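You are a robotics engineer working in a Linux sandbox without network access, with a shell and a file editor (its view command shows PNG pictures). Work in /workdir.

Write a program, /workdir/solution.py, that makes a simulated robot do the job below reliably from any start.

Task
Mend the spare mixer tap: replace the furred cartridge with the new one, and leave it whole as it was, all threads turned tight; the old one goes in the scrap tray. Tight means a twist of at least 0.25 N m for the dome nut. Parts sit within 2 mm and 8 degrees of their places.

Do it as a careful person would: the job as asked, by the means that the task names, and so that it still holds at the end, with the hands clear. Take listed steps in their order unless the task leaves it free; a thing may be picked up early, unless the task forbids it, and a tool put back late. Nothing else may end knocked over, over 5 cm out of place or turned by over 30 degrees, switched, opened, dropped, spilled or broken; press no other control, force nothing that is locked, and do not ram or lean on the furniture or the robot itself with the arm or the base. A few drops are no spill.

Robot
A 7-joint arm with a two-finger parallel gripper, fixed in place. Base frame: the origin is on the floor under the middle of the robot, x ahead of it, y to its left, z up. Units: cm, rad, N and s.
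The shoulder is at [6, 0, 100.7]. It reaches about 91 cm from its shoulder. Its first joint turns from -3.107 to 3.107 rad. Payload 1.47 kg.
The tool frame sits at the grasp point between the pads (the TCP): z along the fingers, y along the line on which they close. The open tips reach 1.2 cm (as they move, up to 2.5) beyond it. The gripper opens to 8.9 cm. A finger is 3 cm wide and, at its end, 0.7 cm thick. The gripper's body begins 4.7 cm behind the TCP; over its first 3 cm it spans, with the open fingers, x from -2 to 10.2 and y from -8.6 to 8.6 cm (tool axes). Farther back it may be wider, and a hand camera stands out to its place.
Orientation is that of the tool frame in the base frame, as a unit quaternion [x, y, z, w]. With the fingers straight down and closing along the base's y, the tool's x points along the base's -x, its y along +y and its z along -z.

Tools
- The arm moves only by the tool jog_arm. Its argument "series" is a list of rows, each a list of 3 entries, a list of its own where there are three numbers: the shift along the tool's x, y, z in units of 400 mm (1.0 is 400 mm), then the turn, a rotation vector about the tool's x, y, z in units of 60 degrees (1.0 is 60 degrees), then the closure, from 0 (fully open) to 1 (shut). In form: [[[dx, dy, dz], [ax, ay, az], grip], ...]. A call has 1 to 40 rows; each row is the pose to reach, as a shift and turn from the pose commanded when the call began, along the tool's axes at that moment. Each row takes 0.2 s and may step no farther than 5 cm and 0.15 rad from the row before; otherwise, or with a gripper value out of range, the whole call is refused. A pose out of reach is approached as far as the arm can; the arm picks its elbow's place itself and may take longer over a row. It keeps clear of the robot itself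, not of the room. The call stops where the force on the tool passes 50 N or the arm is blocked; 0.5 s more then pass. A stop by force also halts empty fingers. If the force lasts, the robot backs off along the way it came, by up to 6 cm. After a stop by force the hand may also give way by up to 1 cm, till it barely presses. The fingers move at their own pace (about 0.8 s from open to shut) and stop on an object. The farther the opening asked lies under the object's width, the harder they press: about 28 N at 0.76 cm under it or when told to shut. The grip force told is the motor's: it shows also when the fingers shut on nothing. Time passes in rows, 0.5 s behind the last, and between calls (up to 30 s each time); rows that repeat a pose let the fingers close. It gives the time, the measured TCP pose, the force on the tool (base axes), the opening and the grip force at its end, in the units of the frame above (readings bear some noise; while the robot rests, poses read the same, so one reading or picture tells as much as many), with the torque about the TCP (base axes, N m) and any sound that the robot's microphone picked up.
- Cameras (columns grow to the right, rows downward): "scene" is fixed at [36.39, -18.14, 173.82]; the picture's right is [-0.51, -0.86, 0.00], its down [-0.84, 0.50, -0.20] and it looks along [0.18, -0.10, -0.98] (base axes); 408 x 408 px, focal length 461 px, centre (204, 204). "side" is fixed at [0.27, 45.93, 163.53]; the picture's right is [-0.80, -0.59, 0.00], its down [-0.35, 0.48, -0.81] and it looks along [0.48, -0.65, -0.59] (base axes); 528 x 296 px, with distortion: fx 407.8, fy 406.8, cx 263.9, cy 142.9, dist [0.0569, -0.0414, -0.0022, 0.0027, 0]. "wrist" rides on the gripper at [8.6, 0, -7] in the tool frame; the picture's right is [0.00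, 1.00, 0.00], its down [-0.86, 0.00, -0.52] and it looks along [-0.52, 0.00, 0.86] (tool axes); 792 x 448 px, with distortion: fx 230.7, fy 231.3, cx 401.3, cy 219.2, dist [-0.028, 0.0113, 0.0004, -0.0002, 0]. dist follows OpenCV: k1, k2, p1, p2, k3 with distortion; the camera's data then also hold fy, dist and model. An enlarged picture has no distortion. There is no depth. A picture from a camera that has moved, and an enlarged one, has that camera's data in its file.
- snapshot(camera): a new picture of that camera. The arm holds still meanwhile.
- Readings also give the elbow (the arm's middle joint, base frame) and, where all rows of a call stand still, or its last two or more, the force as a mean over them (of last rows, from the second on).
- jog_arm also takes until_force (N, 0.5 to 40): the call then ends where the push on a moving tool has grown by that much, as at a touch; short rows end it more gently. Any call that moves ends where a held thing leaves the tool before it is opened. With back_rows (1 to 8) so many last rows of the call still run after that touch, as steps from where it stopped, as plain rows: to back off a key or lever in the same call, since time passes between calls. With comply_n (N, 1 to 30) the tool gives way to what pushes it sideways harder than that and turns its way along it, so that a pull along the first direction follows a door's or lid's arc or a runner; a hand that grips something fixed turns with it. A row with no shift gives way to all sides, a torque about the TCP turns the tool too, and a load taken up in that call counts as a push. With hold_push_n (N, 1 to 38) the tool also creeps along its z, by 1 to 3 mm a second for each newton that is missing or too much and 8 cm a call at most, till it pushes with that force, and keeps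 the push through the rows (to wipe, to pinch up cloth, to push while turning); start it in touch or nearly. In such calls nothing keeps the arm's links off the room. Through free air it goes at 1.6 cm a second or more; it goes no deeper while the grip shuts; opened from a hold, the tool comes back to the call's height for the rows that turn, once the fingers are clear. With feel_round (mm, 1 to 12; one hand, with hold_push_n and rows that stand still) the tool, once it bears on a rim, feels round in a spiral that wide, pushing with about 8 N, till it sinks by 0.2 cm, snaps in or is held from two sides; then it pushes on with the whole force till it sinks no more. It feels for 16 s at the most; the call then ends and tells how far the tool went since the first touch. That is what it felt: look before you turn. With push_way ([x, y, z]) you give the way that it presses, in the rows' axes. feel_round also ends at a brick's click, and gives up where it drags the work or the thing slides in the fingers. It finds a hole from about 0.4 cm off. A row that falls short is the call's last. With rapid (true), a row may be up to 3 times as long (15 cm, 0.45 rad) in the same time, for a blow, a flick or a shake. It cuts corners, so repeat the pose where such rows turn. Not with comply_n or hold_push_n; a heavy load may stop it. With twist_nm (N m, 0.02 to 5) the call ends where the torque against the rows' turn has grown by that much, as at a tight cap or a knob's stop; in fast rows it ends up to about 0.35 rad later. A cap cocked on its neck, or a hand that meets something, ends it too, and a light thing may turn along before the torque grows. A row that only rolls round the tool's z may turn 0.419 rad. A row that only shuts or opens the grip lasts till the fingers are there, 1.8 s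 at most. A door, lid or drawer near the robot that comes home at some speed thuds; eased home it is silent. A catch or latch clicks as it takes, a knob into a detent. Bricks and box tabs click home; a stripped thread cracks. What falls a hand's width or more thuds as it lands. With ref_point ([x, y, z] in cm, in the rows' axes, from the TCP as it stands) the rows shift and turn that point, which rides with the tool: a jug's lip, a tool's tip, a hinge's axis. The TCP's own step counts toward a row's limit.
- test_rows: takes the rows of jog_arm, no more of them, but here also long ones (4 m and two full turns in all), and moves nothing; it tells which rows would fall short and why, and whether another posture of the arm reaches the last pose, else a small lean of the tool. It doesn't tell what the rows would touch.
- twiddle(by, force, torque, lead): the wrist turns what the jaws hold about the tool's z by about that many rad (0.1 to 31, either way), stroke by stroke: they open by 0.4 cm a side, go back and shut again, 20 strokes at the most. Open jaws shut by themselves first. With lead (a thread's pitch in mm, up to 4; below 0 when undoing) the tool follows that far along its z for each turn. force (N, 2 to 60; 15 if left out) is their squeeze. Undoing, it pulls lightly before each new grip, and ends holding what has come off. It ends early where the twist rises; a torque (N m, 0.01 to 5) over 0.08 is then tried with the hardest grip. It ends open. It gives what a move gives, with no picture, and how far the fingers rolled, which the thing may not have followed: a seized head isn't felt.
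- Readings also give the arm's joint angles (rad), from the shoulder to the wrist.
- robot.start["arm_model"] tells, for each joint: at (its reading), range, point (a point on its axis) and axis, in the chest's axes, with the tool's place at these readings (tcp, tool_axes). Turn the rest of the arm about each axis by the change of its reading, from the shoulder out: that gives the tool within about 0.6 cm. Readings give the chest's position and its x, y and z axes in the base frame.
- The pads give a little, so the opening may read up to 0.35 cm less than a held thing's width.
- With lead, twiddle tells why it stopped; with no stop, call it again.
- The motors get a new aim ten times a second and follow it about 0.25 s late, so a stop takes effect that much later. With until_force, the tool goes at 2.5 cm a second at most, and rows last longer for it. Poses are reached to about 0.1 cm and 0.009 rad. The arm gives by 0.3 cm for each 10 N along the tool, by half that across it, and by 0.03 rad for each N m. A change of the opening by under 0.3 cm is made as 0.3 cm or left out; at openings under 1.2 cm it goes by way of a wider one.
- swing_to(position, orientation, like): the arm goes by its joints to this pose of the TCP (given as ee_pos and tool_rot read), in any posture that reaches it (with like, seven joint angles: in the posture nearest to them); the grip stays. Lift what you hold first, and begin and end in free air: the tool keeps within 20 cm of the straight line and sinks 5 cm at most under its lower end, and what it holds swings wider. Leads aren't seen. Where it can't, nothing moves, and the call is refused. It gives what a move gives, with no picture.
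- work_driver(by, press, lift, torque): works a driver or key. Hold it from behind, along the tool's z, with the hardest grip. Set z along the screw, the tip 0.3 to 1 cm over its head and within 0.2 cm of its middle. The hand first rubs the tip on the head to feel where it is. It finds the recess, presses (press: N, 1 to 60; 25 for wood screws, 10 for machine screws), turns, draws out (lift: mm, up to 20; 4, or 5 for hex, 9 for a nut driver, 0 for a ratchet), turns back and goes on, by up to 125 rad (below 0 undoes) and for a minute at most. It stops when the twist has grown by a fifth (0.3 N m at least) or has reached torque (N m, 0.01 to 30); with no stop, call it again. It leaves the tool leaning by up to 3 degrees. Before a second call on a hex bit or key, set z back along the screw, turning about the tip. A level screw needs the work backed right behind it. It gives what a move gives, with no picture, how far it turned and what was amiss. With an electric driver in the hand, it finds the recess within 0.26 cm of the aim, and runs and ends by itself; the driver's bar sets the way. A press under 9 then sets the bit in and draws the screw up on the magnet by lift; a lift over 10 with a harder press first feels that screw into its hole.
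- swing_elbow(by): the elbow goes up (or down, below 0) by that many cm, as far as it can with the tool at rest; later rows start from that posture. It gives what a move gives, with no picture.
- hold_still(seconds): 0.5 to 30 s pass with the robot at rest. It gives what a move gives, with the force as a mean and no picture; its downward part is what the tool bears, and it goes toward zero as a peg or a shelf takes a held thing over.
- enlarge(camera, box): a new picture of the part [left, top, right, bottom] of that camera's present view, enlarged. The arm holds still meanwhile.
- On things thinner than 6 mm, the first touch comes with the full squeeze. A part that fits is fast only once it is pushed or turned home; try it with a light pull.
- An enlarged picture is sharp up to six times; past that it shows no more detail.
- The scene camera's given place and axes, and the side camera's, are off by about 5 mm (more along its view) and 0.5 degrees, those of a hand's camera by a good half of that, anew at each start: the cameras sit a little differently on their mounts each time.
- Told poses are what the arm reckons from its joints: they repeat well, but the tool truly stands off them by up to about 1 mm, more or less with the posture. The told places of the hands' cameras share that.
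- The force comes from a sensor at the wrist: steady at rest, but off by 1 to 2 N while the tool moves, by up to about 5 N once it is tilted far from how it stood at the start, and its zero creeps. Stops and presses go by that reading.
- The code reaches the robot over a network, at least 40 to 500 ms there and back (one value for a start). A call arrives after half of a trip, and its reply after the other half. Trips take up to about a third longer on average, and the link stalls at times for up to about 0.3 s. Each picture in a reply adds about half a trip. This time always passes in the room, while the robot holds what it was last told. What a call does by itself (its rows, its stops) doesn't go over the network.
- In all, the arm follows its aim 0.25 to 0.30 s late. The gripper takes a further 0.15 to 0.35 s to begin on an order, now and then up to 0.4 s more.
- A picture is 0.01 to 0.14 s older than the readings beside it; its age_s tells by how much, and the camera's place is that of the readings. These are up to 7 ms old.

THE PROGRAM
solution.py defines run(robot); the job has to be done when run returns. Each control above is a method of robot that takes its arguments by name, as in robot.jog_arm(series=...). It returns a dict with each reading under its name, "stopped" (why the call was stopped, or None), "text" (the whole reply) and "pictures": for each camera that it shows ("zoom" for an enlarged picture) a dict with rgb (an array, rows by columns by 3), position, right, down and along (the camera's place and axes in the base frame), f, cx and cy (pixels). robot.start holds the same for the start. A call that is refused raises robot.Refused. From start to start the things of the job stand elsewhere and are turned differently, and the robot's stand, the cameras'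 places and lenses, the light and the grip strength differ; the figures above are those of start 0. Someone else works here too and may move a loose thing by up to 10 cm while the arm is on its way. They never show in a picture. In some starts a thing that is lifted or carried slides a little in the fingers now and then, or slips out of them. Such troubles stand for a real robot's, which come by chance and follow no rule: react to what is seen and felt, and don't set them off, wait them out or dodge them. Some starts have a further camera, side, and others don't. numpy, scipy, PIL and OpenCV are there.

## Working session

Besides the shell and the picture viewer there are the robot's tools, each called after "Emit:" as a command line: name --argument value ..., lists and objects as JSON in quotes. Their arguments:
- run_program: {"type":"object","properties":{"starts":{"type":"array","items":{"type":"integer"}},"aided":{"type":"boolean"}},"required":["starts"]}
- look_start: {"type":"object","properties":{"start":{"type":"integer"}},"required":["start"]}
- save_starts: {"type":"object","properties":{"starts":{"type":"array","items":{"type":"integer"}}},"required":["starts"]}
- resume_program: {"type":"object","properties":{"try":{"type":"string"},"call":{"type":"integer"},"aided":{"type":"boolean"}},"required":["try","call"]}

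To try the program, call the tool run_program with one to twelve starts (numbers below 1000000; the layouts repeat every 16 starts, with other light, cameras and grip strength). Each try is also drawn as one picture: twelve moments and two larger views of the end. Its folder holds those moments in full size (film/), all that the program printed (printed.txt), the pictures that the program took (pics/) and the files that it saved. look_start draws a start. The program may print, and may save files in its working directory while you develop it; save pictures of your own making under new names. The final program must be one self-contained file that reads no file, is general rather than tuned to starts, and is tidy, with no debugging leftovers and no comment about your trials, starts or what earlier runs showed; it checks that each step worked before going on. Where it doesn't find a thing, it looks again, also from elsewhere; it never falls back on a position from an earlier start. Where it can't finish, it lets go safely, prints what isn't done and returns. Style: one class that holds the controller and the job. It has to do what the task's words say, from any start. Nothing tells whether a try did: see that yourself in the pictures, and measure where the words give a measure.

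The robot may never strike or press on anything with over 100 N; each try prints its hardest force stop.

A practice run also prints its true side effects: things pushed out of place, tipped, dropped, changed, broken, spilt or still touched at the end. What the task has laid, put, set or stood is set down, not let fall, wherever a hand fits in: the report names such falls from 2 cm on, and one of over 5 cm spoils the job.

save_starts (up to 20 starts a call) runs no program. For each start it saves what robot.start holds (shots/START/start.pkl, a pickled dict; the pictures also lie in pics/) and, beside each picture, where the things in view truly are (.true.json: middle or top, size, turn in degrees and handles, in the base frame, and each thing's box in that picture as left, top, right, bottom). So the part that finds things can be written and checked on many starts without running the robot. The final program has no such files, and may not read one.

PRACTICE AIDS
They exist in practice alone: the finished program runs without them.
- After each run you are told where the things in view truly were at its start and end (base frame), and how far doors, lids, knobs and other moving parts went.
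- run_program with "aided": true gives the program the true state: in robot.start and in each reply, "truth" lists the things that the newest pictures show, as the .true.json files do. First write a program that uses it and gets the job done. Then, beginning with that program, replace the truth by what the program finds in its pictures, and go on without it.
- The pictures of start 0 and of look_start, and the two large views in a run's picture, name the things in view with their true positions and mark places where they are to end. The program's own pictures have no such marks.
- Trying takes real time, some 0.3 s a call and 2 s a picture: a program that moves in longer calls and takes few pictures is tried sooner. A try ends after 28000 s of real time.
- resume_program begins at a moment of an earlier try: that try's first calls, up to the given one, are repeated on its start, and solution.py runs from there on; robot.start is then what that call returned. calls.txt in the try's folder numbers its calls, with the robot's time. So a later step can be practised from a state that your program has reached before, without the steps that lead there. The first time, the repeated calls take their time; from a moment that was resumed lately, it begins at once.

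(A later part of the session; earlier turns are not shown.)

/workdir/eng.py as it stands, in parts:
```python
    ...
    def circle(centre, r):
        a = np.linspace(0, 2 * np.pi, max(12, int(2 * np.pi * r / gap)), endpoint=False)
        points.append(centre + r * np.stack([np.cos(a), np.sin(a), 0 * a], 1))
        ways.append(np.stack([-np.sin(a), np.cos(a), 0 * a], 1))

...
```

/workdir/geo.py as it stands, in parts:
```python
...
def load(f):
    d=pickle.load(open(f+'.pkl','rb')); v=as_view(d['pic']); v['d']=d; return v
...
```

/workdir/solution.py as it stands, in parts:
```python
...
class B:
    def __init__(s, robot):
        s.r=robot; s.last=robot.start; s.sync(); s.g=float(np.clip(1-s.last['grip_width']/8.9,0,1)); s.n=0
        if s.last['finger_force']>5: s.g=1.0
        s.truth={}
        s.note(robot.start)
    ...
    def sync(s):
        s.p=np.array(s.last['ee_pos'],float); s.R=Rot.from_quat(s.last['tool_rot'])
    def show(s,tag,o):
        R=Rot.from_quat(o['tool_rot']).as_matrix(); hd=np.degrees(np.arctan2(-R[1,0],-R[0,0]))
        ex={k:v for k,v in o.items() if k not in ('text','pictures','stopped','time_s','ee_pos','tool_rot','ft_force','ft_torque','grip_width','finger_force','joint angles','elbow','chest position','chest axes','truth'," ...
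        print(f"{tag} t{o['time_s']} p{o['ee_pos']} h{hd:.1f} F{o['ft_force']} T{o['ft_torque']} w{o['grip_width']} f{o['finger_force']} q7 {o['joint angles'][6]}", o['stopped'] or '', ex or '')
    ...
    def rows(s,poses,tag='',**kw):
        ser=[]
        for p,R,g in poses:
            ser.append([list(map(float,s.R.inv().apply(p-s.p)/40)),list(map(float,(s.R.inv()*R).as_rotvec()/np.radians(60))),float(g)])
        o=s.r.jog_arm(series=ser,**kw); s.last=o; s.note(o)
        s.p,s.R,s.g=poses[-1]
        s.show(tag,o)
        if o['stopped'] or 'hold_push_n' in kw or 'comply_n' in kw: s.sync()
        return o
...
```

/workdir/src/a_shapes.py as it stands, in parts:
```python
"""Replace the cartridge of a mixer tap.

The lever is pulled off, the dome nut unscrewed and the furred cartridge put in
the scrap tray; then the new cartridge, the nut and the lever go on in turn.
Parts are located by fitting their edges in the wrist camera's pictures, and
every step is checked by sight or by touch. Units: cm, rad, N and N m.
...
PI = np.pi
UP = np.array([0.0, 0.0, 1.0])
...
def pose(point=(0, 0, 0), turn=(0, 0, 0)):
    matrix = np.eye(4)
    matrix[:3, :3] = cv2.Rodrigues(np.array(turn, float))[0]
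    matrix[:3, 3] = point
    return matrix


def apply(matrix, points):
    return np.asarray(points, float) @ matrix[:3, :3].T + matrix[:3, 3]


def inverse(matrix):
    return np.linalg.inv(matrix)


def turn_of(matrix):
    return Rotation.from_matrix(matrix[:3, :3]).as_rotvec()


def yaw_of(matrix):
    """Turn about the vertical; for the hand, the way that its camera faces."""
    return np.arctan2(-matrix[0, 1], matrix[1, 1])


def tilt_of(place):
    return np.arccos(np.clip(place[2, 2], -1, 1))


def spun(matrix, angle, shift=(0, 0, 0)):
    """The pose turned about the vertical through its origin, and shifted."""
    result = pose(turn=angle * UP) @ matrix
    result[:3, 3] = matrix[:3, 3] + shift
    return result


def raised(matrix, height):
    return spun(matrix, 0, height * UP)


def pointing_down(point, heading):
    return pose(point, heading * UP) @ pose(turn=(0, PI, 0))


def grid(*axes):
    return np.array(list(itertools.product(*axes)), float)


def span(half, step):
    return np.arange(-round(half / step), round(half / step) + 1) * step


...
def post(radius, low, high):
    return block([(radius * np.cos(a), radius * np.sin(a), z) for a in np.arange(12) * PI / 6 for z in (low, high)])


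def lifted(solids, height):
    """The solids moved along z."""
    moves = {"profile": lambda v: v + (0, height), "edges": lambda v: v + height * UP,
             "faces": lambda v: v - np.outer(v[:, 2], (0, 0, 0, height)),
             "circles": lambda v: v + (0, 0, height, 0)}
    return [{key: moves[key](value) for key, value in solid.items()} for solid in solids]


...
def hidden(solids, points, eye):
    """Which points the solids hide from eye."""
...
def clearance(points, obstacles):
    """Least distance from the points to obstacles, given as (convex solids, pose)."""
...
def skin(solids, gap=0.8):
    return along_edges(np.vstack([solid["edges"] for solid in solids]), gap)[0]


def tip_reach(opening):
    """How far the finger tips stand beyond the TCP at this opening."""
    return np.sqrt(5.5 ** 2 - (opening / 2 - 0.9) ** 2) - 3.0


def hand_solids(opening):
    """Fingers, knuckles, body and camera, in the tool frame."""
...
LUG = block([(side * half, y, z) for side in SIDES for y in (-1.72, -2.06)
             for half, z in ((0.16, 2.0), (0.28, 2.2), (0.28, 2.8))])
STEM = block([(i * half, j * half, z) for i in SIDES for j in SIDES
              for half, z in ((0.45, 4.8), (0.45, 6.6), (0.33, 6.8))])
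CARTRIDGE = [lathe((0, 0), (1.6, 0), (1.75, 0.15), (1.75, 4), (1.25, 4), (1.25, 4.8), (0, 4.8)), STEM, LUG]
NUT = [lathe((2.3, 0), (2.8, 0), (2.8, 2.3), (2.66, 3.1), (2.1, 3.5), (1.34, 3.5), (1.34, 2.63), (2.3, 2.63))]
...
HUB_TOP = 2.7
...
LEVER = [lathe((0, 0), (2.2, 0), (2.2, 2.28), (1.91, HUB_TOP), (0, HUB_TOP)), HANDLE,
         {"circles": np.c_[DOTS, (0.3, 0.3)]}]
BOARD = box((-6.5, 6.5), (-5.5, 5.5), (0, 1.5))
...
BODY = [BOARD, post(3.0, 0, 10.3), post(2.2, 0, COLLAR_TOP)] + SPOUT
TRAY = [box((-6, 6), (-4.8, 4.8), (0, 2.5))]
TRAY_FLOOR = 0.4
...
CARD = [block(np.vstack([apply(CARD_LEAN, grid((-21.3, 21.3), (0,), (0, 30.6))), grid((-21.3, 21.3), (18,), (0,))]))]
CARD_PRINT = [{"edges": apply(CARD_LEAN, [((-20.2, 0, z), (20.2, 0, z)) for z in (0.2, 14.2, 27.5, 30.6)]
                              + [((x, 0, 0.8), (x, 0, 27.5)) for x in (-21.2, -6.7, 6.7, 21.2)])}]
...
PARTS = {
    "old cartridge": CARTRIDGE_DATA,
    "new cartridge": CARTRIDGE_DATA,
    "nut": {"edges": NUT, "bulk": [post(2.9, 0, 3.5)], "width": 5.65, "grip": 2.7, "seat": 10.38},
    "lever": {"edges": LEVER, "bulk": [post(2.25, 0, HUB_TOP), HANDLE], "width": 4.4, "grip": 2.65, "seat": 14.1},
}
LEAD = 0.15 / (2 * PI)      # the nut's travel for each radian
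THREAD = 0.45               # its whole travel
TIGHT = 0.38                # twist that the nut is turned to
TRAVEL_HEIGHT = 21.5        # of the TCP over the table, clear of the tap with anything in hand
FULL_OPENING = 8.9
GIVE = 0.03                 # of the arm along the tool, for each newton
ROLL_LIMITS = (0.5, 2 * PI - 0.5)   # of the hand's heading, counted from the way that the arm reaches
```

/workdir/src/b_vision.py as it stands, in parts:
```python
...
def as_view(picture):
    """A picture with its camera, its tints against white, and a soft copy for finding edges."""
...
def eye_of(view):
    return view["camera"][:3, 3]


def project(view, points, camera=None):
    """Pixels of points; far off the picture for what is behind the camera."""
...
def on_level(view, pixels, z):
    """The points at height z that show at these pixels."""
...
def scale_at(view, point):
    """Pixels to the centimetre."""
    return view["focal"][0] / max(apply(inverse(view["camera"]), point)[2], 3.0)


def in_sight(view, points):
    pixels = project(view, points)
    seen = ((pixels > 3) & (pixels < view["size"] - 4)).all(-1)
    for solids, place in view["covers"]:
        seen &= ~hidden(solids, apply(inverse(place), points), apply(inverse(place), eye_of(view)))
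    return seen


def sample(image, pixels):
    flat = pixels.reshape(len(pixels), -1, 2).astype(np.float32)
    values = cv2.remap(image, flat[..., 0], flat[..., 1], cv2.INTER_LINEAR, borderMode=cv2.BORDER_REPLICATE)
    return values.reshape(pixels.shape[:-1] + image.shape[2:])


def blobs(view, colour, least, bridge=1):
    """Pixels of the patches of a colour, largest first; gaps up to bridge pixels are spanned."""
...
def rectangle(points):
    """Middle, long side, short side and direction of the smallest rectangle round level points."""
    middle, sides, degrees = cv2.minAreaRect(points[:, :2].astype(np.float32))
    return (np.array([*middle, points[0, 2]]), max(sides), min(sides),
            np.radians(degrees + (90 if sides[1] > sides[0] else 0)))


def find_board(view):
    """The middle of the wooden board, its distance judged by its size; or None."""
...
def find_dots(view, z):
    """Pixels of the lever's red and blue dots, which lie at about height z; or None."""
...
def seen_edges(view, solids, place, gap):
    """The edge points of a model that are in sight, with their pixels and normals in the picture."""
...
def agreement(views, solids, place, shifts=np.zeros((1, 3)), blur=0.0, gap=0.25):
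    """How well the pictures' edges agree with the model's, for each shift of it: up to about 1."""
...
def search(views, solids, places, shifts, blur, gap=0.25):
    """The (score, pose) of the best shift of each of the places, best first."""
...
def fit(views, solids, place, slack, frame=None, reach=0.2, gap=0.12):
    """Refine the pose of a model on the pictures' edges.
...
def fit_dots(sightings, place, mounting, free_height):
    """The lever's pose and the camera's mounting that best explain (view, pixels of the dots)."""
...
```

```bash
cd /workdir/src; cat > c_job.py <<'E'
class TapRepair:
    """Moves the arm, keeps track of the parts and does the job. A step that fails raises RuntimeError."""

    def __init__(self, robot):
        self.robot = robot
        self.state = robot.start
        self.shoulder = np.add(robot.start["chest position"], robot.start["arm_model"]["point"][1])
        self.aim = self.tool()          # the pose that the arm was last told
        self.closure = 0.0
        self.sounds = ""
        self.lens = as_view(robot.start["pictures"]["wrist"])
        self.camera_in_tool = inverse(self.tool()) @ self.lens["told"]
        self.mounting = np.eye(4)       # how the wrist camera truly sits against its told pose
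        self.tap = self.card = self.tray = None
        self.bare = None                # map of the free table top round the tap
        self.places = {}                # last known pose of each part that is not in hand
        self.fitted = []                # the parts that sit in the tap, lowest first
        self.held = None
        self.in_hand = None             # the held part's pose in the tool frame

    # Moving

    def tool(self):
        return pose(self.state["ee_pos"], Rotation.from_quat(self.state["tool_rot"]).as_rotvec())

    def force(self):
        return np.array(self.state.get("mean force", self.state["ft_force"]))

    def bearing(self, point):
        return np.arctan2(point[1] - self.shoulder[1], point[0] - self.shoulder[0])

    def roll(self, tool):
        return (yaw_of(tool) - self.bearing(tool[:3, 3])) % (2 * PI)

    def hand_at(self, point, roll):
        return pointing_down(point, self.bearing(point) + roll)

    def can_take(self, tool):
        """Whether the arm takes this pose with room to spare in its joints."""
        reach = np.hypot(*(tool[:2, 3] - 20 * tool[:2, 2] - self.shoulder[:2]))
        return ROLL_LIMITS[0] - 1e-3 < self.roll(tool) < ROLL_LIMITS[1] + 1e-3 and 22 < reach < 78

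    def rows(self, poses):
        steps = [inverse(self.aim) @ each for each in poses]
        return [[(step[:3, 3] / 40).tolist(), (turn_of(step) * 3 / PI).tolist(), self.closure] for step in steps]

    def send(self, poses, **options):
        """One call of jog_arm; tells whether it was stopped."""
        self.state = self.robot.jog_arm(series=self.rows(poses), **options)
        self.sounds += str(self.state.get("heard", ""))
        stopped = bool(self.state["stopped"])
        self.aim = self.tool() if stopped or "hold_push_n" in options else poses[-1]
        if self.held and self.state["grip_width"] < PARTS[self.held]["width"] - 0.6:
            raise RuntimeError(f"the {self.held} slipped from the fingers")
        if stopped and not options:
            raise RuntimeError(f"the arm was stopped: {self.state['stopped']}")
        return stopped

    def path(self, target, step, swing):
        """Poses on the straight way to target, rolling the way round that the last joint allows."""
        roll = self.roll(self.aim)
        roll += 2 * PI * round((PI - self.state["joint angles"][6] - roll) / (2 * PI))
        turn = self.roll(target) - roll + self.bearing(target[:3, 3]) - self.bearing(self.aim[:3, 3])
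        lean = turn_of(inverse(spun(self.aim, turn)) @ target)
        shift = target[:3, 3] - self.aim[:3, 3]
        if np.hypot(*shift[:2]) > 0.3 or np.linalg.norm(lean) > 0.02 or target[2, 2] > -0.9998:
            swing = min(swing, 0.14)
        count = int(max(np.linalg.norm(shift) / step, (abs(turn) + np.linalg.norm(lean)) / swing)) + 1
        return [spun(self.aim, turn * t, shift * t) @ pose(turn=lean * t) for t in np.arange(1, count + 1) / count]

    def go(self, target, step=2.5, swing=0.32, rest=0, **options):
        """Move to target in steps of that size, then stay for rest rows; tells whether it was stopped."""
        poses = self.path(target, step, swing) + [target] * rest
        if any(self.send(poses[i:i + 40], **options) for i in range(0, len(poses), 40)):
            return True
        miss = inverse(self.tool()) @ target
        if np.linalg.norm(miss[:3, 3]) > 2.0 or np.linalg.norm(turn_of(miss)) > 0.1:
            self.aim = self.tool()
            raise RuntimeError("the arm fell short of a pose")
        return False

    def settle(self, target):
        """Move to target in free air and take out what the arm misses it by."""
        for _ in range(3):
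            self.go(target, step=1.5, rest=1)
            miss = inverse(self.tool()) @ target
            self.aim = self.tool()
            if np.linalg.norm(miss[:3, 3]) < 0.04 and np.linalg.norm(turn_of(miss)) < 0.005:
                break

    def travel(self, target):
        """Rise to where nothing is in the way, and go to over target."""
        height = self.tap[2, 3] + TRAVEL_HEIGHT - (1.7 if self.held else 0)
        if self.aim[2, 3] < height - 0.3:
            self.go(raised(self.aim, height - self.aim[2, 3]))
        self.go(raised(target, max(height - target[2, 3], 0)), rest=1)

    def grip(self, opening):
        self.closure = float(np.clip(1 - opening / FULL_OPENING, 0, 1))
        self.send([self.aim] * 2)

    def close_on(self, name):
        """Shut the fingers on a part that lies between them."""
        self.grip(0)
        if abs(self.state["grip_width"] - PARTS[name]["width"]) > 0.4:
            self.grip(PARTS[name]["width"] + 2)
            raise RuntimeError(f"the fingers missed the {name}")
        self.held, self.in_hand = name, inverse(self.tool()) @ self.places[name]

    def release(self, extra=1.8):
        name, self.held = self.held, None
        self.places[name] = self.tool() @ self.in_hand
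        self.grip(PARTS[name]["width"] + extra)

    def touch_lever(self, force):
        """Come down on the lever's hub with shut fingers; gives the height of the lever's foot."""
        lever = self.places["lever"]
        top = self.hand_at(lever[:3, 3] + (HUB_TOP + tip_reach(0)) * UP, self.roll(self.aim))
        self.settle(raised(top, 1.6))
        if not self.go(raised(top, -1.6), step=0.12, until_force=force):
            raise RuntimeError("the lever is not where it was seen")
        return self.tool()[2, 3] - tip_reach(0) - HUB_TOP

    # Knowing the room

    def seat(self, name):
        return raised(self.tap, PARTS[name]["seat"])

    def obstacles(self, but=None):
        things = [(BODY, self.tap), (CARD, self.card), (TRAY, self.tray)]
        things += [(PARTS[name]["bulk"], place) for name, place in self.places.items() if name not in (but, self.held)]
        return [thing for thing in things if thing[1] is not None]

    def room(self, tool, opening, but=None):
        """The hand's least distance from the things about, at tool and on the way down to it."""
        points = apply(tool, skin(hand_solids(opening)))
        return clearance(np.vstack([points + height * UP for height in (0, 2, 5)]), self.obstacles(but))

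    def look(self, point=None, half=4.0, of=None):
        """A wrist picture, or an enlarged one that takes in half centimetres round point."""
        if point is None:
            picture = self.robot.snapshot(camera="wrist")["pictures"]["wrist"]
        else:
            self.lens["camera"] = self.tool() @ self.camera_in_tool @ self.mounting
            size = self.lens["size"]
            radius = np.minimum(max(half * scale_at(self.lens, point), 37) * size / size[1], size / 2)
            middle = np.clip(project(self.lens, point), radius, size - radius)
            corners = np.r_[middle - radius, middle + radius].round().astype(int).tolist()
            picture = self.robot.enlarge(camera="wrist", box=corners)["pictures"]["zoom"]
        view = as_view(picture)
        view["camera"] = view["told"] @ self.mounting
        view["covers"] = [(hand_solids(self.state["grip_width"]) [:5], self.tool())]
        if self.held and self.held != of:
            view["covers"].append((PARTS[self.held]["bulk"], self.tool() @ self.in_hand))
        if of and self.tap is not None and of != self.held and of not in self.fitted:
            view["covers"] += self.obstacles(but=of)
        return view

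    def find_tap(self):
        """Find the tap's board, in the first pictures or by looking about, and go over it."""
        pictures = self.robot.start["pictures"]
        guesses = [find_board(as_view(pictures[name])) for name in ("scene", "wrist", "side") if name in pictures]
        height = max(self.aim[2, 3], self.shoulder[2] + 8)
        guesses += [self.shoulder + (50 * np.cos(a), 50 * np.sin(a), 0) for a in (0, -0.8, 0.8, -1.6, 1.6)]
        self.go(raised(self.aim, height - self.aim[2, 3]))
        for guess in (guess for guess in guesses if guess is not None):
            out = guess[:2] - self.shoulder[:2]
            over = self.shoulder[:2] + out * np.clip(np.linalg.norm(out) - 6, 35, 58) / np.linalg.norm(out)
            self.go(self.hand_at((*over, height), PI / 4 if self.roll(self.aim) < PI else 7 * PI / 4), step=3.5, rest=1)
            board = find_board(self.look())
            if board is not None:
                self.state = self.robot.swing_elbow(by=20)
                self.aim = self.tool()
                return board - 1.5 * UP
        raise RuntimeError("the tap was not found")

    def survey(self):
        """Measure the tap, the camera's mounting and what stands about."""
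        hub = self.find_tap() + (PARTS["lever"]["seat"] + HUB_TOP) * UP
        rolls = np.array([1, 3, 5, 7]) * PI / 4
        rolls = rolls if self.roll(self.aim) < PI else rolls[::-1]
        wide, sightings = [], []

        def sight(half):
            view = self.look(hub, half)
            dots = find_dots(view, hub[2])
            if dots is not None:
                sightings.append((view, dots))

        for roll in rolls:
            self.go(self.hand_at(hub + 13 * UP, roll), rest=2)
            wide.append(self.look())
            sight(6.0)
        if len(sightings) < 2:
            raise RuntimeError("the lever was not seen on the tap")
        red, blue = on_level(*sightings[0], hub[2])
        lever = pose(hub - HUB_TOP * UP, np.arctan2(*(blue - red)[1::-1]) * UP - PI / 2 * UP)
        self.places["lever"] = lever = fit_dots(sightings, lever, self.mounting, free_height=True)[0]
        self.grip(0)
        lever[2, 3] = self.touch_lever(3)
        hub = lever[:3, 3] + HUB_TOP * UP
        self.go(raised(self.aim, 2))
        self.grip(FULL_OPENING)
        for roll in rolls[::-1]:
            self.go(self.hand_at(hub + 3.5 * UP, roll), rest=2)
            sight(4.5)
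        lever, self.mounting = fit_dots(sightings, lever, self.mounting, free_height=False)
        views = wide + [view for view, _ in sightings]
        for view in views:
            view["camera"] = view["told"] @ self.mounting
        whole = [BOARD] + lifted(NUT, PARTS["nut"]["seat"]) + lifted(LEVER, PARTS["lever"]["seat"])
        slack = [0.1, 0.1, 1e-3, 1e-4, 1e-4, 0.05] + [0.1] * 3 + [0.004] * 3
        self.tap = fit(views, whole, raised(lever, -PARTS["lever"]["seat"]), slack, gap=0.2)
        self.mounting = inverse(views[0]["told"]) @ views[0]["camera"]
        self.note("tap", agreement(views, whole, self.tap), self.tap, self.mounting)
        self.fitted = ["old cartridge", "nut", "lever"]
        self.places = {name: self.seat(name) for name in self.fitted}
        for view in wide:
            view["covers"] += self.obstacles()
        self.find_card(wide)
        self.map_table(wide)
        for view in wide:
            self.notice(view)

    def note(self, *what):
        pass

    def find_card(self, views):
        """The instruction card, which leans back behind the tap."""
        behind = self.tap @ pose((0, 18, 0))
        shifts = grid(span(22, 1), span(16, 1), (0,)) @ self.tap[:3, :3].T
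        score, card = search(views, CARD_PRINT, [spun(behind, a) for a in span(0.75, 0.05)], shifts, 0.5, gap=2.0)[0]
        self.note("card", score, card)
        if score > 0.15:
            self.card = fit(views, CARD_PRINT, card, [1, 1, 1e-3, 1e-4, 1e-4, 0.05], reach=1.0, gap=1.0)
            self.note("card", agreement(views, CARD_PRINT, self.card, gap=1.0), self.card)

    def map_table(self, views):
        """Mark the centimetre squares round the tap where bare table top shows."""
        points = apply(self.tap, grid(span(40, 1), span(40, 1), (0,)))
        bare = np.zeros(len(points), bool)
        for view in views:
            red, blue, light = (sample(view[key], project(view, points)) for key in ("red", "blue", "light"))
            bare |= in_sight(view, points) & (np.hypot(red, blue) < 0.16) & (light > 0.55)
        self.bare = bare.reshape(81, 81)
        self.note("bare", self.bare)

    def notice(self, view):
        """Take note of where a picture shows the tray and the new cartridge; gives the names of those seen."""
        seen, table = [], self.tap[2, 3]
        for pixels in blobs(view, "red", 300, bridge=5):
            middle, long, short, direction = rectangle(on_level(view, pixels, table + 2.2))
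            if abs(long - 12) < 1.2 and abs(short - 9.6) < 1.2:
                self.tray = pose(middle - 2.2 * UP, direction * UP)
                seen.append("tray")
                break
        for pixels in blobs(view, "blue", 20, bridge=3) if "new cartridge" not in self.fitted + [self.held] else ():
            point = on_level(view, pixels.mean(0), table + 2.4)[0]
            on_card = self.card is not None and hidden(CARD, apply(inverse(self.card), [point]),
                                                       apply(inverse(self.card), eye_of(view)))[0]
            area = len(pixels) / scale_at(view, point) ** 2
            if not on_card and 2.5 < area < 25 and np.linalg.norm(point - self.tap[:3, 3]) < 50:
                self.places["new cartridge"] = pose(point - 2.4 * UP)
                seen.append("new cartridge")
                break
        self.note("notice", seen, self.tray, self.places.get("new cartridge"))
        return seen

    def look_for(self, what, near):
        """Look from over near, then from round the tap, till the tray or the new cartridge shows."""
        spots = [] if near is None else [near[:3, 3]]
        spots += list(apply(self.tap, [(0, -8, 0), (-18, -8, 0), (18, -8, 0)]))
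        for point in spots:
            for roll in sorted((PI / 2, 3 * PI / 2), key=lambda roll: abs(roll - self.roll(self.aim))):
                self.travel(self.hand_at(point, roll))
                if what in self.notice(self.look()):
                    return
        raise RuntimeError(f"the {what} was not found")

    def measure(self, name, within):
        """Fit a part that stands upright within some centimetres of its known place; tells whether it is there."""
        solids, place = PARTS[name]["edges"], self.places[name]
        view = self.look(place[:3, 3] + 2.8 * UP, 3.8 + within, of=name)
        shifts = grid(span(within, 0.1), span(within, 0.1), (0,))
        place = search([view], solids, [spun(place, a) for a in span(0.08, 0.08)], shifts, 0.06)[0][1]
        place = fit([view], solids, place, [0.2, 0.2, 0.05, 1e-3, 1e-3, 0.1])
        score = agreement([view], solids, place)[0]
        self.note("measure", name, score, place, view)
        if score > 0.25:
            self.places[name] = place
        return score > 0.25

    def check_hold(self):
        """See how the held part sits in the fingers."""
        solids, tool = PARTS[self.held]["edges"], self.tool()
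        place = tool @ self.in_hand
        view = self.look(place[:3, 3] + (3.4 if "cartridge" in self.held else 1.8) * UP, 4.2, of=self.held)
        pads = tool @ pose((0, 0, 1.6))
        places = [pads @ pose(turn=(0, a, 0)) @ inverse(pads) @ place for a in span(0.3, 0.06)]
        shifts = grid(span(0.8, 0.08), span(0.08, 0.08), span(1.0, 0.08)) @ tool[:3, :3].T
        fits = [fit([view], solids, guess, [0.2, 0.05, 0.2, 0.01, 0.08, 0.05], frame=pads)
                for guess in (place, search([view], solids, places, shifts, 0.05)[0][1])]
        scores = [agreement([view], solids, each)[0] for each in fits]
        place = fits[int(scores[1] > scores[0] + 0.02)]
        self.note("hold", self.held, scores, place, view, inverse(self.in_hand) @ inverse(tool) @ place)
        if max(scores) < 0.2:
            raise RuntimeError(f"the {self.held} does not sit well in the fingers")
        self.in_hand = inverse(tool) @ place

    def study_cartridge(self):
        """Find the new cartridge's exact place, and the side that its lug is on."""
        name = "new cartridge"
        self.look_for(name, self.places.get(name))
        place, views = self.places[name], []
        self.grip(5.5)
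        height = next((h for h in (11, 14.5, 18) if min(
            self.room(self.hand_at(place[:3, 3] + h * UP, roll), 5.5, name) for roll in np.arange(12) * PI / 6) > 1.5),
            TRAVEL_HEIGHT)
        rolls = np.array([1, 3, 5, 7]) * PI / 4
        rolls = rolls if self.roll(self.aim) < PI else rolls[::-1]
        self.travel(self.hand_at(place[:3, 3], rolls[0]))
        for roll in rolls:
            self.go(self.hand_at(place[:3, 3] + height * UP, roll), rest=2)
            views.append(self.look(place[:3, 3] + 3.4 * UP, 5.0, of=name))
            if len(views) == 1:
                place = search(views, CARTRIDGE[:1], [place], grid(span(2, 0.1), span(2, 0.1), (0,)), 0.08)[0][1]
            place = fit(views, CARTRIDGE[:1], place, [0.2, 0.2, 0.02, 1e-3, 1e-3, 1e-3])
            turns = [spun(place, a) for a in np.arange(24) * PI / 48]
            place = search(views, [STEM], turns, np.zeros((1, 3)), 0.02, gap=0.06)[0][1]
            place = fit(views, CARTRIDGE[:2], place, [0.1, 0.1, 0.02, 1e-3, 1e-3, 0.1], reach=0.1)
            score = agreement(views, CARTRIDGE[:2], place)[0]
            if score < 0.25:
                raise RuntimeError("the new cartridge does not stand where it was seen")
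            beside = [dict(view, covers=view["covers"] + [(CARTRIDGE[:1], place)]) for view in views]
            lugs = search(beside, [LUG], [spun(place, k * PI / 2) for k in range(4)], np.zeros((1, 3)), 0.02, gap=0.04)
            self.note("study", score, [round(s, 2) for s, _ in lugs], lugs[0][1], views[-1])
            if len(views) > 1 and lugs[0][0] > 0.2 and lugs[0][0] > lugs[1][0] + 0.15:
                self.places[name] = fit(views, CARTRIDGE, lugs[0][1], [0.1, 0.1, 0.02, 1e-3, 1e-3, 0.05], reach=0.1)
                return
        raise RuntimeError("the new cartridge's lug was not seen")

    # Handling parts

    def choose_hold(self, name):
        """The pose of the hand in the part's frame that serves best where the part now is, and at the tap."""
        part, place = PARTS[name], self.places[name]
        opening, options = part["width"] + 1.8, []
        for heading in (PI, 0) if name == "lever" else np.arange(24) * PI / 12:
            hold = pointing_down(part["grip"] * UP, heading)
            tool = place @ hold
            keyed = name in ("lever", "new cartridge")
            if self.can_take(tool) and (not keyed or self.can_take(self.seat(name) @ hold)):
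                liking = {"lever": -np.cos(heading), "new cartridge": np.sin(heading)}.get(
                    name, -abs(self.roll(tool) - self.roll(self.aim)) / PI)
                room = 2.0 if name in self.fitted else self.room(tool, opening, name)
                options.append((min(room, 2.0) + 0.3 * liking, room, hold))
        if not options or max(room for _, room, _ in options) < 0.1:
            raise RuntimeError(f"there is no room for the hand at the {name}")
        self.note("choose", name, max(options, key=lambda option: option[0])[:2])
        return max(options, key=lambda option: option[0])[2]

    def take(self, name, hold):
        """Grip a part where it stands or sits, after a last look at a loose one."""
        self.travel(self.places[name] @ hold)
        self.grip(PARTS[name]["width"] + 1.8)
        over = 5.0 if "cartridge" in name else 4.2
        if name not in self.fitted:
            self.go(raised(self.places[name] @ hold, over), rest=2)
            if not self.measure(name, 1.2):
                raise RuntimeError(f"the {name} is not where it was")
        tool = pointing_down((self.places[name] @ hold)[:3, 3], yaw_of(self.places[name] @ hold))
        self.settle(raised(tool, over))
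        if self.go(tool, step=0.45, until_force=5):
            raise RuntimeError(f"the fingers struck something at the {name}")
        self.settle(tool)
        self.close_on(name)

    def parking_places(self, name):
        """Free places on the table for the held part, the best first."""
        part, options = PARTS[name], []
        body = skin(part["bulk"], 1.0)
        margin = cv2.distanceTransform(self.bare.astype(np.uint8), cv2.DIST_L2, 5)
        for x, y, turn in grid(span(26, 2), span(20, 2), span(PI, PI / 2)[1:] if name == "lever" else (0,)):
            spot = pose((x, y, 0), turn * UP)
            cells = np.clip(apply(spot, body)[:, :2].round().astype(int) + 40, 0, 80)
            free = margin[cells[:, 0], cells[:, 1]].min()
            if free > 1.5:
                options.append((np.hypot(x, y) + 2 * abs(turn) - 1.5 * min(free, 4), self.tap @ spot))
        for _, place in sorted(options, key=lambda option: option[0]):
            turns = (0,) if name == "lever" else [
                self.bearing(place[:3, 3]) + roll - yaw_of(place @ inverse(self.in_hand))
                for roll in sorted(np.arange(1, 8) * PI / 4, key=lambda roll: abs(roll - self.roll(self.aim)))]
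            apart = clearance(apply(place, body), self.obstacles())
            cartridge = self.places.get("new cartridge") if "new cartridge" not in self.fitted + [name] else None
            if apart < 2.5 or (cartridge is not None and clearance(apply(place, body), [([post(6.5, -1, 9)], cartridge)]) < 0):
                continue
            for turn in turns:
                tool = spun(place, turn) @ inverse(self.in_hand)
                if self.can_take(tool) and self.room(tool, part["width"] + 1.8) > 2.0:
                    yield spun(place, turn)
                    break

    def set_down(self, place):
        """Lower the held part till it stands at place, and let go; tells whether it got there."""
        self.travel(place @ inverse(self.in_hand))
        self.go(raised(place @ inverse(self.in_hand), 2.5), rest=1)
        self.check_hold()
        tool = place @ inverse(self.in_hand)
        touched = self.go(raised(tool, -0.8), step=0.25, until_force=3)
        self.note("set_down", touched, self.tool()[2, 3] - tool[2, 3])
        if not touched or self.tool()[2, 3] > tool[2, 3] + 0.6:
            return False
        name = self.held
        self.release()
        self.places[name] = spun(pose((*self.places[name][:2, 3], place[2, 3])), yaw_of(self.places[name]))
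        self.go(raised(self.aim, 5.0), rest=1)
        return True

    def park(self):
        """Set the held part down on the table."""
        name = self.held
        self.travel(self.aim)
        self.notice(self.look())
        tried = []
        for place in self.parking_places(name):
            if all(np.linalg.norm(place[:3, 3] - other) > 7 for other in tried) and len(tried) < 3:
                self.note("park", inverse(self.tap) @ place)
                if self.set_down(place):
                    return
                tried.append(place[:3, 3])
        raise RuntimeError(f"there is no place for the {name}")

    def offer(self, place, over):
        """Bring the held part to over place, true to it; gives the hand's pose for the part at place."""
        self.travel(place @ inverse(self.in_hand))
        for _ in range(3):
            tool = place @ inverse(self.in_hand)
            self.settle(raised(tool, over))
            self.check_hold()
            miss = inverse(tool) @ place @ inverse(self.in_hand)
            if np.linalg.norm(miss[:3, 3]) < 0.3 and np.linalg.norm(turn_of(miss)) < 0.05:
                break
        tool = place @ inverse(self.in_hand)
        self.settle(raised(tool, over - 0.5))
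        return tool

    def slide_home(self, tool, force=6.0):
        """Lower the hand to tool, yielding sideways to what guides the part; gives the height that is left."""
        zero, left = self.force(), np.inf
        for _ in range(6):
            self.go(raised(tool, -0.1), step=0.25, until_force=force)
            before, left = left, self.tool()[2, 3] - tool[2, 3]
            self.note("slide", left, self.force() - zero)
            if left < 0.1 or left > before - 0.04:
                break
            self.go(raised(self.aim, -force * GIVE), rest=2)
            side = (self.force() - zero) * (1, 1, 0)
            self.note("bear", self.tool()[2, 3] - tool[2, 3], self.force() - zero)
            tool = spun(tool, 0, self.aim[:3, 3] * (1, 1, 0) - tool[:3, 3] * (1, 1, 0) + side * GIVE / 2)
        return self.tool()[2, 3] - tool[2, 3]

    # The steps of the job

    def remove_lever(self):
        self.take("lever", self.choose_hold("lever"))
        self.go(raised(self.aim, 3.0), step=0.15)
        self.check_hold()
        self.fitted.remove("lever")
        self.park()

    def remove_nut(self):
        nut = self.places["nut"]
        start = self.hand_at(nut[:3, 3] + PARTS["nut"]["grip"] * UP, ROLL_LIMITS[0])
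        self.take("nut", inverse(nut) @ start)
        stroke = ROLL_LIMITS[1] - ROLL_LIMITS[0]
        for _ in range(8):
            self.go(spun(raised(start, 0.05), stroke, LEAD * stroke * UP), swing=0.25)
            if not self.go(raised(self.aim, 1.2), step=0.2, until_force=6):
                self.go(raised(self.aim, 4.5))
                self.check_hold()
                self.fitted.remove("nut")
                self.park()
                return
            self.release(1.4)
            self.places["nut"] = raised(self.seat("nut"), min(self.places["nut"][2, 3] - self.seat("nut")[2, 3], THREAD))
            start[2, 3] = self.places["nut"][2, 3] + PARTS["nut"]["grip"]
            self.settle(start)
            self.close_on("nut")
        raise RuntimeError("the nut does not come off")

    def scrap_cartridge(self):
        name = "old cartridge"
        self.look_for("tray", self.tray)
        self.take(name, pointing_down(PARTS[name]["grip"] * UP, PI))
        self.go(raised(self.aim, 3.6), step=0.3)
        self.check_hold()
        self.fitted.remove(name)
        self.look_for("tray", self.tray)
        place = pose(self.tray[:3, 3] + TRAY_FLOOR * UP, yaw_of(self.tool() @ self.in_hand) * UP)
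        if not self.set_down(place):
            raise RuntimeError("the old cartridge found no footing in the tray")
        self.measure(name, 0.8)

    def fit_cartridge(self):
        name = "new cartridge"
        self.study_cartridge()
        self.take(name, self.choose_hold(name))
        tool = self.offer(self.seat(name), 4.2)
        if self.slide_home(tool) > 0.15:
            raise RuntimeError("the new cartridge does not go home")
        self.release(1.4)
        self.fitted.append(name)
        self.go(raised(self.aim, 4.0), rest=1)
        self.measure(name, 0.3)

    def fit_nut(self):
        self.take("nut", self.choose_hold("nut"))
        seat = self.seat("nut")
        start = self.hand_at(seat[:3, 3], ROLL_LIMITS[1])
        place = spun(seat, yaw_of(start) - yaw_of(seat @ inverse(self.in_hand)), THREAD * UP)
        tool = self.offer(place, 6.3)
        if self.slide_home(tool) > 0.2:
            raise RuntimeError("the nut does not sit on its thread")
        self.fitted.append("nut")
        zero = self.state["ft_torque"][2]
        for _ in range(8):
            angle = self.roll(self.aim) - ROLL_LIMITS[0]
            stopped = self.go(spun(self.aim, -angle, -(LEAD * angle + 0.04) * UP), swing=0.2, twist_nm=0.18)
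            for _ in range(25 if stopped else 0):
                self.go(spun(self.aim, -0.02), rest=1)
                if self.state["ft_torque"][2] - zero > TIGHT:
                    self.release(1.4)
                    self.go(raised(self.aim, 6.0), rest=1)
                    self.measure("nut", 0.2)
                    return
            self.release(1.4)
            foot = np.clip(self.places["nut"][2, 3] - seat[2, 3], 0, THREAD)
            self.settle(raised(start, foot + PARTS["nut"]["grip"]))
            self.places["nut"] = raised(seat, foot)
            self.close_on("nut")
        raise RuntimeError("the nut does not come tight")

    def fit_lever(self):
        self.take("lever", self.choose_hold("lever"))
        seat = self.seat("lever")
        tool = self.offer(seat, 2.9)
        if self.slide_home(tool) > 0.5:
            raise RuntimeError("the lever does not go on the stem")
        self.release()
        self.fitted.append("lever")
        self.places["lever"] = seat
        self.go(raised(self.aim, 4.5))
        self.grip(0)
        self.sounds = ""
        self.note("touch", self.touch_lever(3) - seat[2, 3])
        zero = self.force()[2]
        for _ in range(14):
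            self.go(raised(self.aim, -0.12), rest=1)
            if "click" in self.sounds or self.force()[2] - zero > 43:
                break
        self.note("touch", self.touch_lever(3) - seat[2, 3], self.sounds)
        self.travel(self.aim)

    def run(self):
        self.survey()
        self.remove_lever()
        self.remove_nut()
        self.scrap_cartridge()
        self.fit_cartridge()
        self.fit_nut()
        self.fit_lever()


def run(robot):
    TapRepair(robot).run()
E
cat > z_dev.py <<'E'


# ---------------- development wrapper ----------------
import pickle, sys, time, traceback
class Spy:
    def __init__(s, robot):
        s.r = robot; s.start = robot.start; s.Refused = robot.Refused; s.log = []; s.truth = {}; s.n = 0
        s.keep('start', {}, robot.start)
    def keep(s, name, kw, o):
        for t in o.get('truth') or []: s.truth[t['name']] = t
        pics = {}
        for c, p in o['pictures'].items():
            pics[c] = dict(p, rgb=cv2.imencode('.jpg', p['rgb'], [cv2.IMWRITE_JPEG_QUALITY, 97, cv2.IMWRITE_JPEG_SAMPLING_FACTOR, cv2.IMWRITE_JPEG_SAMPLING_FACTOR_444])[1]); s.rgb = p['rgb']
        s.log.append((name, kw, dict(o, pictures=pics)))
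    def __getattr__(s, name):
        def call(**kw):
            o = getattr(s.r, name)(**kw); s.n += 1; s.keep(name, kw, o)
            if name not in ('snapshot', 'enlarge', 'test_rows'):
                f = sys._getframe(1); who = []
                while f and f.f_code.co_name != 'run':
                    if f.f_code.co_name not in ('send', 'go', '<genexpr>', '<lambda>'): who.append(f.f_code.co_name)
                    f = f.f_back
                R = Rotation.from_quat(o['tool_rot']).as_matrix()
                ex = {k: v for k, v in o.items() if k not in ('text', 'pictures', 'stopped', 'time_s', 'ee_pos', 'tool_rot', 'ft_force', 'ft_torque', 'grip_width', 'finger_force', 'joint angles', 'elbow', 'chest position', 'chest axes', 'truth', 'mean force', "joints allow a turn about the tool's z of") and not k.startswith('stopped')}
                print(f". {s.n} {'<'.join(who[:3])} t{o['time_s']} p{o['ee_pos']} h{np.degrees(np.arctan2(-R[0,1],R[1,1])):.1f} tl{np.degrees(np.arccos(min(1,-R[2,2]))):.0f} F{o.get('mean force',o['ft_force'])} Tz{o['ft_torque'][2]} w{o['grip_width']} f{o['finger_force']} q7 {o['joint angles'][6]:.2f}", (o['stopped'] or '')[:70], ex or '')
            return o
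        return call
def show(x):
    if isinstance(x, np.ndarray) and x.shape == (4, 4):
        return f"<{np.round(x[:3,3],2).tolist()} yaw {np.degrees(yaw_of(x)):.1f} tilt {np.degrees(tilt_of(x)):.1f}>"
    if isinstance(x, (np.ndarray, float, np.floating)): return str(np.round(x, 2).tolist())
    if isinstance(x, (list, tuple)): return '[' + ' '.join(show(y) for y in x) + ']'
    return str(x)
class Dev(TapRepair):
    def note(self, *what):
        if what[0] == 'bare':
            cv2.imwrite('bare.png', cv2.resize(self.bare.T[::-1].astype(np.uint8) * 255, None, fx=4, fy=4, interpolation=cv2.INTER_NEAREST)); return
        line = ' '.join(show(x) for x in what if not isinstance(x, dict))
        name = 'new cartridge' if what[0] == 'study' else next((x for x in what if isinstance(x, str) and x in PARTS), None)
        view = next((x for x in what if isinstance(x, dict)), None)
        place = next((x for x in what if isinstance(x, np.ndarray) and x.shape == (4, 4)), None)
        if view is not None and place is not None and name:
            im = np.clip((view['soft'] / 16) ** 2 - 6, 0, 255).astype(np.uint8)[..., ::-1].copy()
            for q in seen_edges(view, PARTS[name]['edges'], place, 0.1)[1]: cv2.circle(im, tuple(int(round(a)) for a in q), 1, (0, 0, 255), -1)
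            cv2.imwrite(f"v{self.robot.n:03d}_{what[0]}.jpg", im)
            t = self.robot.truth.get({'nut': 'dome nut', 'lever': 'tap lever', 'old cartridge': 'furred cartridge'}.get(name, name))
            if t:
                c = apply(place, {'nut': (0, 0, 1.75), 'lever': (3.7, 0, 1.8)}.get(name, (0, -0.15, 3.4)))
                line += f" ERR {np.round(c - t['centre'], 2).tolist()} yaw {(np.degrees(yaw_of(place)) - t['yaw'] + 180) % 360 - 180:.1f} truetilt {t['tilt']}"
        print('*', self.robot.n, line)
def run(robot):
    spy = Spy(robot); t0 = time.process_time()
    try:
        Dev(spy).run()
    except Exception:
        print(traceback.format_exc())
    print('cpu', round(time.process_time() - t0))
    pickle.dump(spy.log, open('log.pkl', 'wb'))
E
cat > ../build.sh <<'E'
cd /workdir; cat src/a_shapes.py src/b_vision.py src/c_job.py ${1:+src/z_dev.py} $2 > solution.py; python3 -c "import solution"
E
cd ..; sh build.sh dev; export OMP_NUM_THREADS=1; cat > t1.py <<'E'
from solution import *
import json
for s in range(16):
    d=pickle.load(open(f'shots/{s}/start.pkl','rb'))
    T=[t for t in json.load(open(f'shots/{s}/pics/000_scene.true.json'))['things'] if t['name']=='dome nut'][0]['centre']
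    out=[]
    for c,p in d['pictures'].items():
        b=find_board(as_view(p)); out.append((c,None if b is None else (b-[T[0],T[1],75.5]).round(1).tolist()))
    print(s,out)
E
python3 t1.py
```

```text
0 [('scene', [-0.0, -0.2, -1.1]), ('wrist', [-0.4, 0.2, 0.6]), ('side', [-4.8, 3.9, 4.5])]
1 [('scene', [-0.6, -0.2, -1.6]), ('wrist', [-0.7, 0.2, 0.9]), ('side', [-1.9, 10.1, 16.2])]
2 [('scene', [-0.3, 0.6, -2.7]), ('wrist', [-0.6, 0.0, 0.7]), ('side', [-0.7, 1.0, 1.6])]
3 [('scene', [0.6, 0.3, -3.2]), ('wrist', [-0.4, 0.1, 0.0]), ('side', [-22.3, 19.8, 10.2])]
4 [('scene', [-0.4, -0.2, -0.6]), ('wrist', [-2.5, 1.3, 2.6]), ('side', [-1.3, -1.0, 2.0])]
5 [('scene', [1.5, -0.4, -3.5]), ('wrist', [-0.1, -0.0, -0.0]), ('side', [-1.0, 1.4, 1.7])]
6 [('scene', [-0.2, 0.5, -1.7]), ('wrist', [-0.0, 0.1, 0.2]), ('side', [-6.9, 9.7, 4.9])]
7 [('scene', None), ('wrist', [-0.2, -0.1, -0.4]), ('side', [-3.8, 3.4, 4.2])]
8 [('scene', [1.1, 0.0, -3.0]), ('wrist', [-1.0, 0.2, 0.7]), ('side', [-1.4, 1.7, 2.1])]
9 [('scene', [-0.5, -0.2, -3.9]), ('wrist', [-0.3, -0.0, -0.5]), ('side', [-1.4, 1.8, 3.0])]
10 [('scene', [0.0, -0.9, -1.9]), ('wrist', [-1.0, -0.5, -0.4]), ('side', [-0.5, -0.4, -1.3])]
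11 [('scene', [0.8, 0.4, -2.5]), ('wrist', [-0.5, -0.0, 0.0]), ('side', [-4.3, 8.9, 10.8])]
12 [('scene', [2.0, -1.7, -1.1]), ('wrist', None), ('side', [-2.9, 17.2, 18.5])]
13 [('scene', [0.4, -0.6, -3.9]), ('wrist', [-0.3, 0.2, -0.3]), ('side', [-0.8, 8.3, 6.7])]
14 [('scene', [1.6, 0.4, -2.4]), ('wrist', [0.8, 1.0, -2.6]), ('side', [-4.3, 3.6, 4.2])]
15 [('scene', [1.4, 2.4, -15.3]), ('wrist', [-0.5, 0.1, -0.1]), ('side', [-1.4, 3.7, 2.3])]
```

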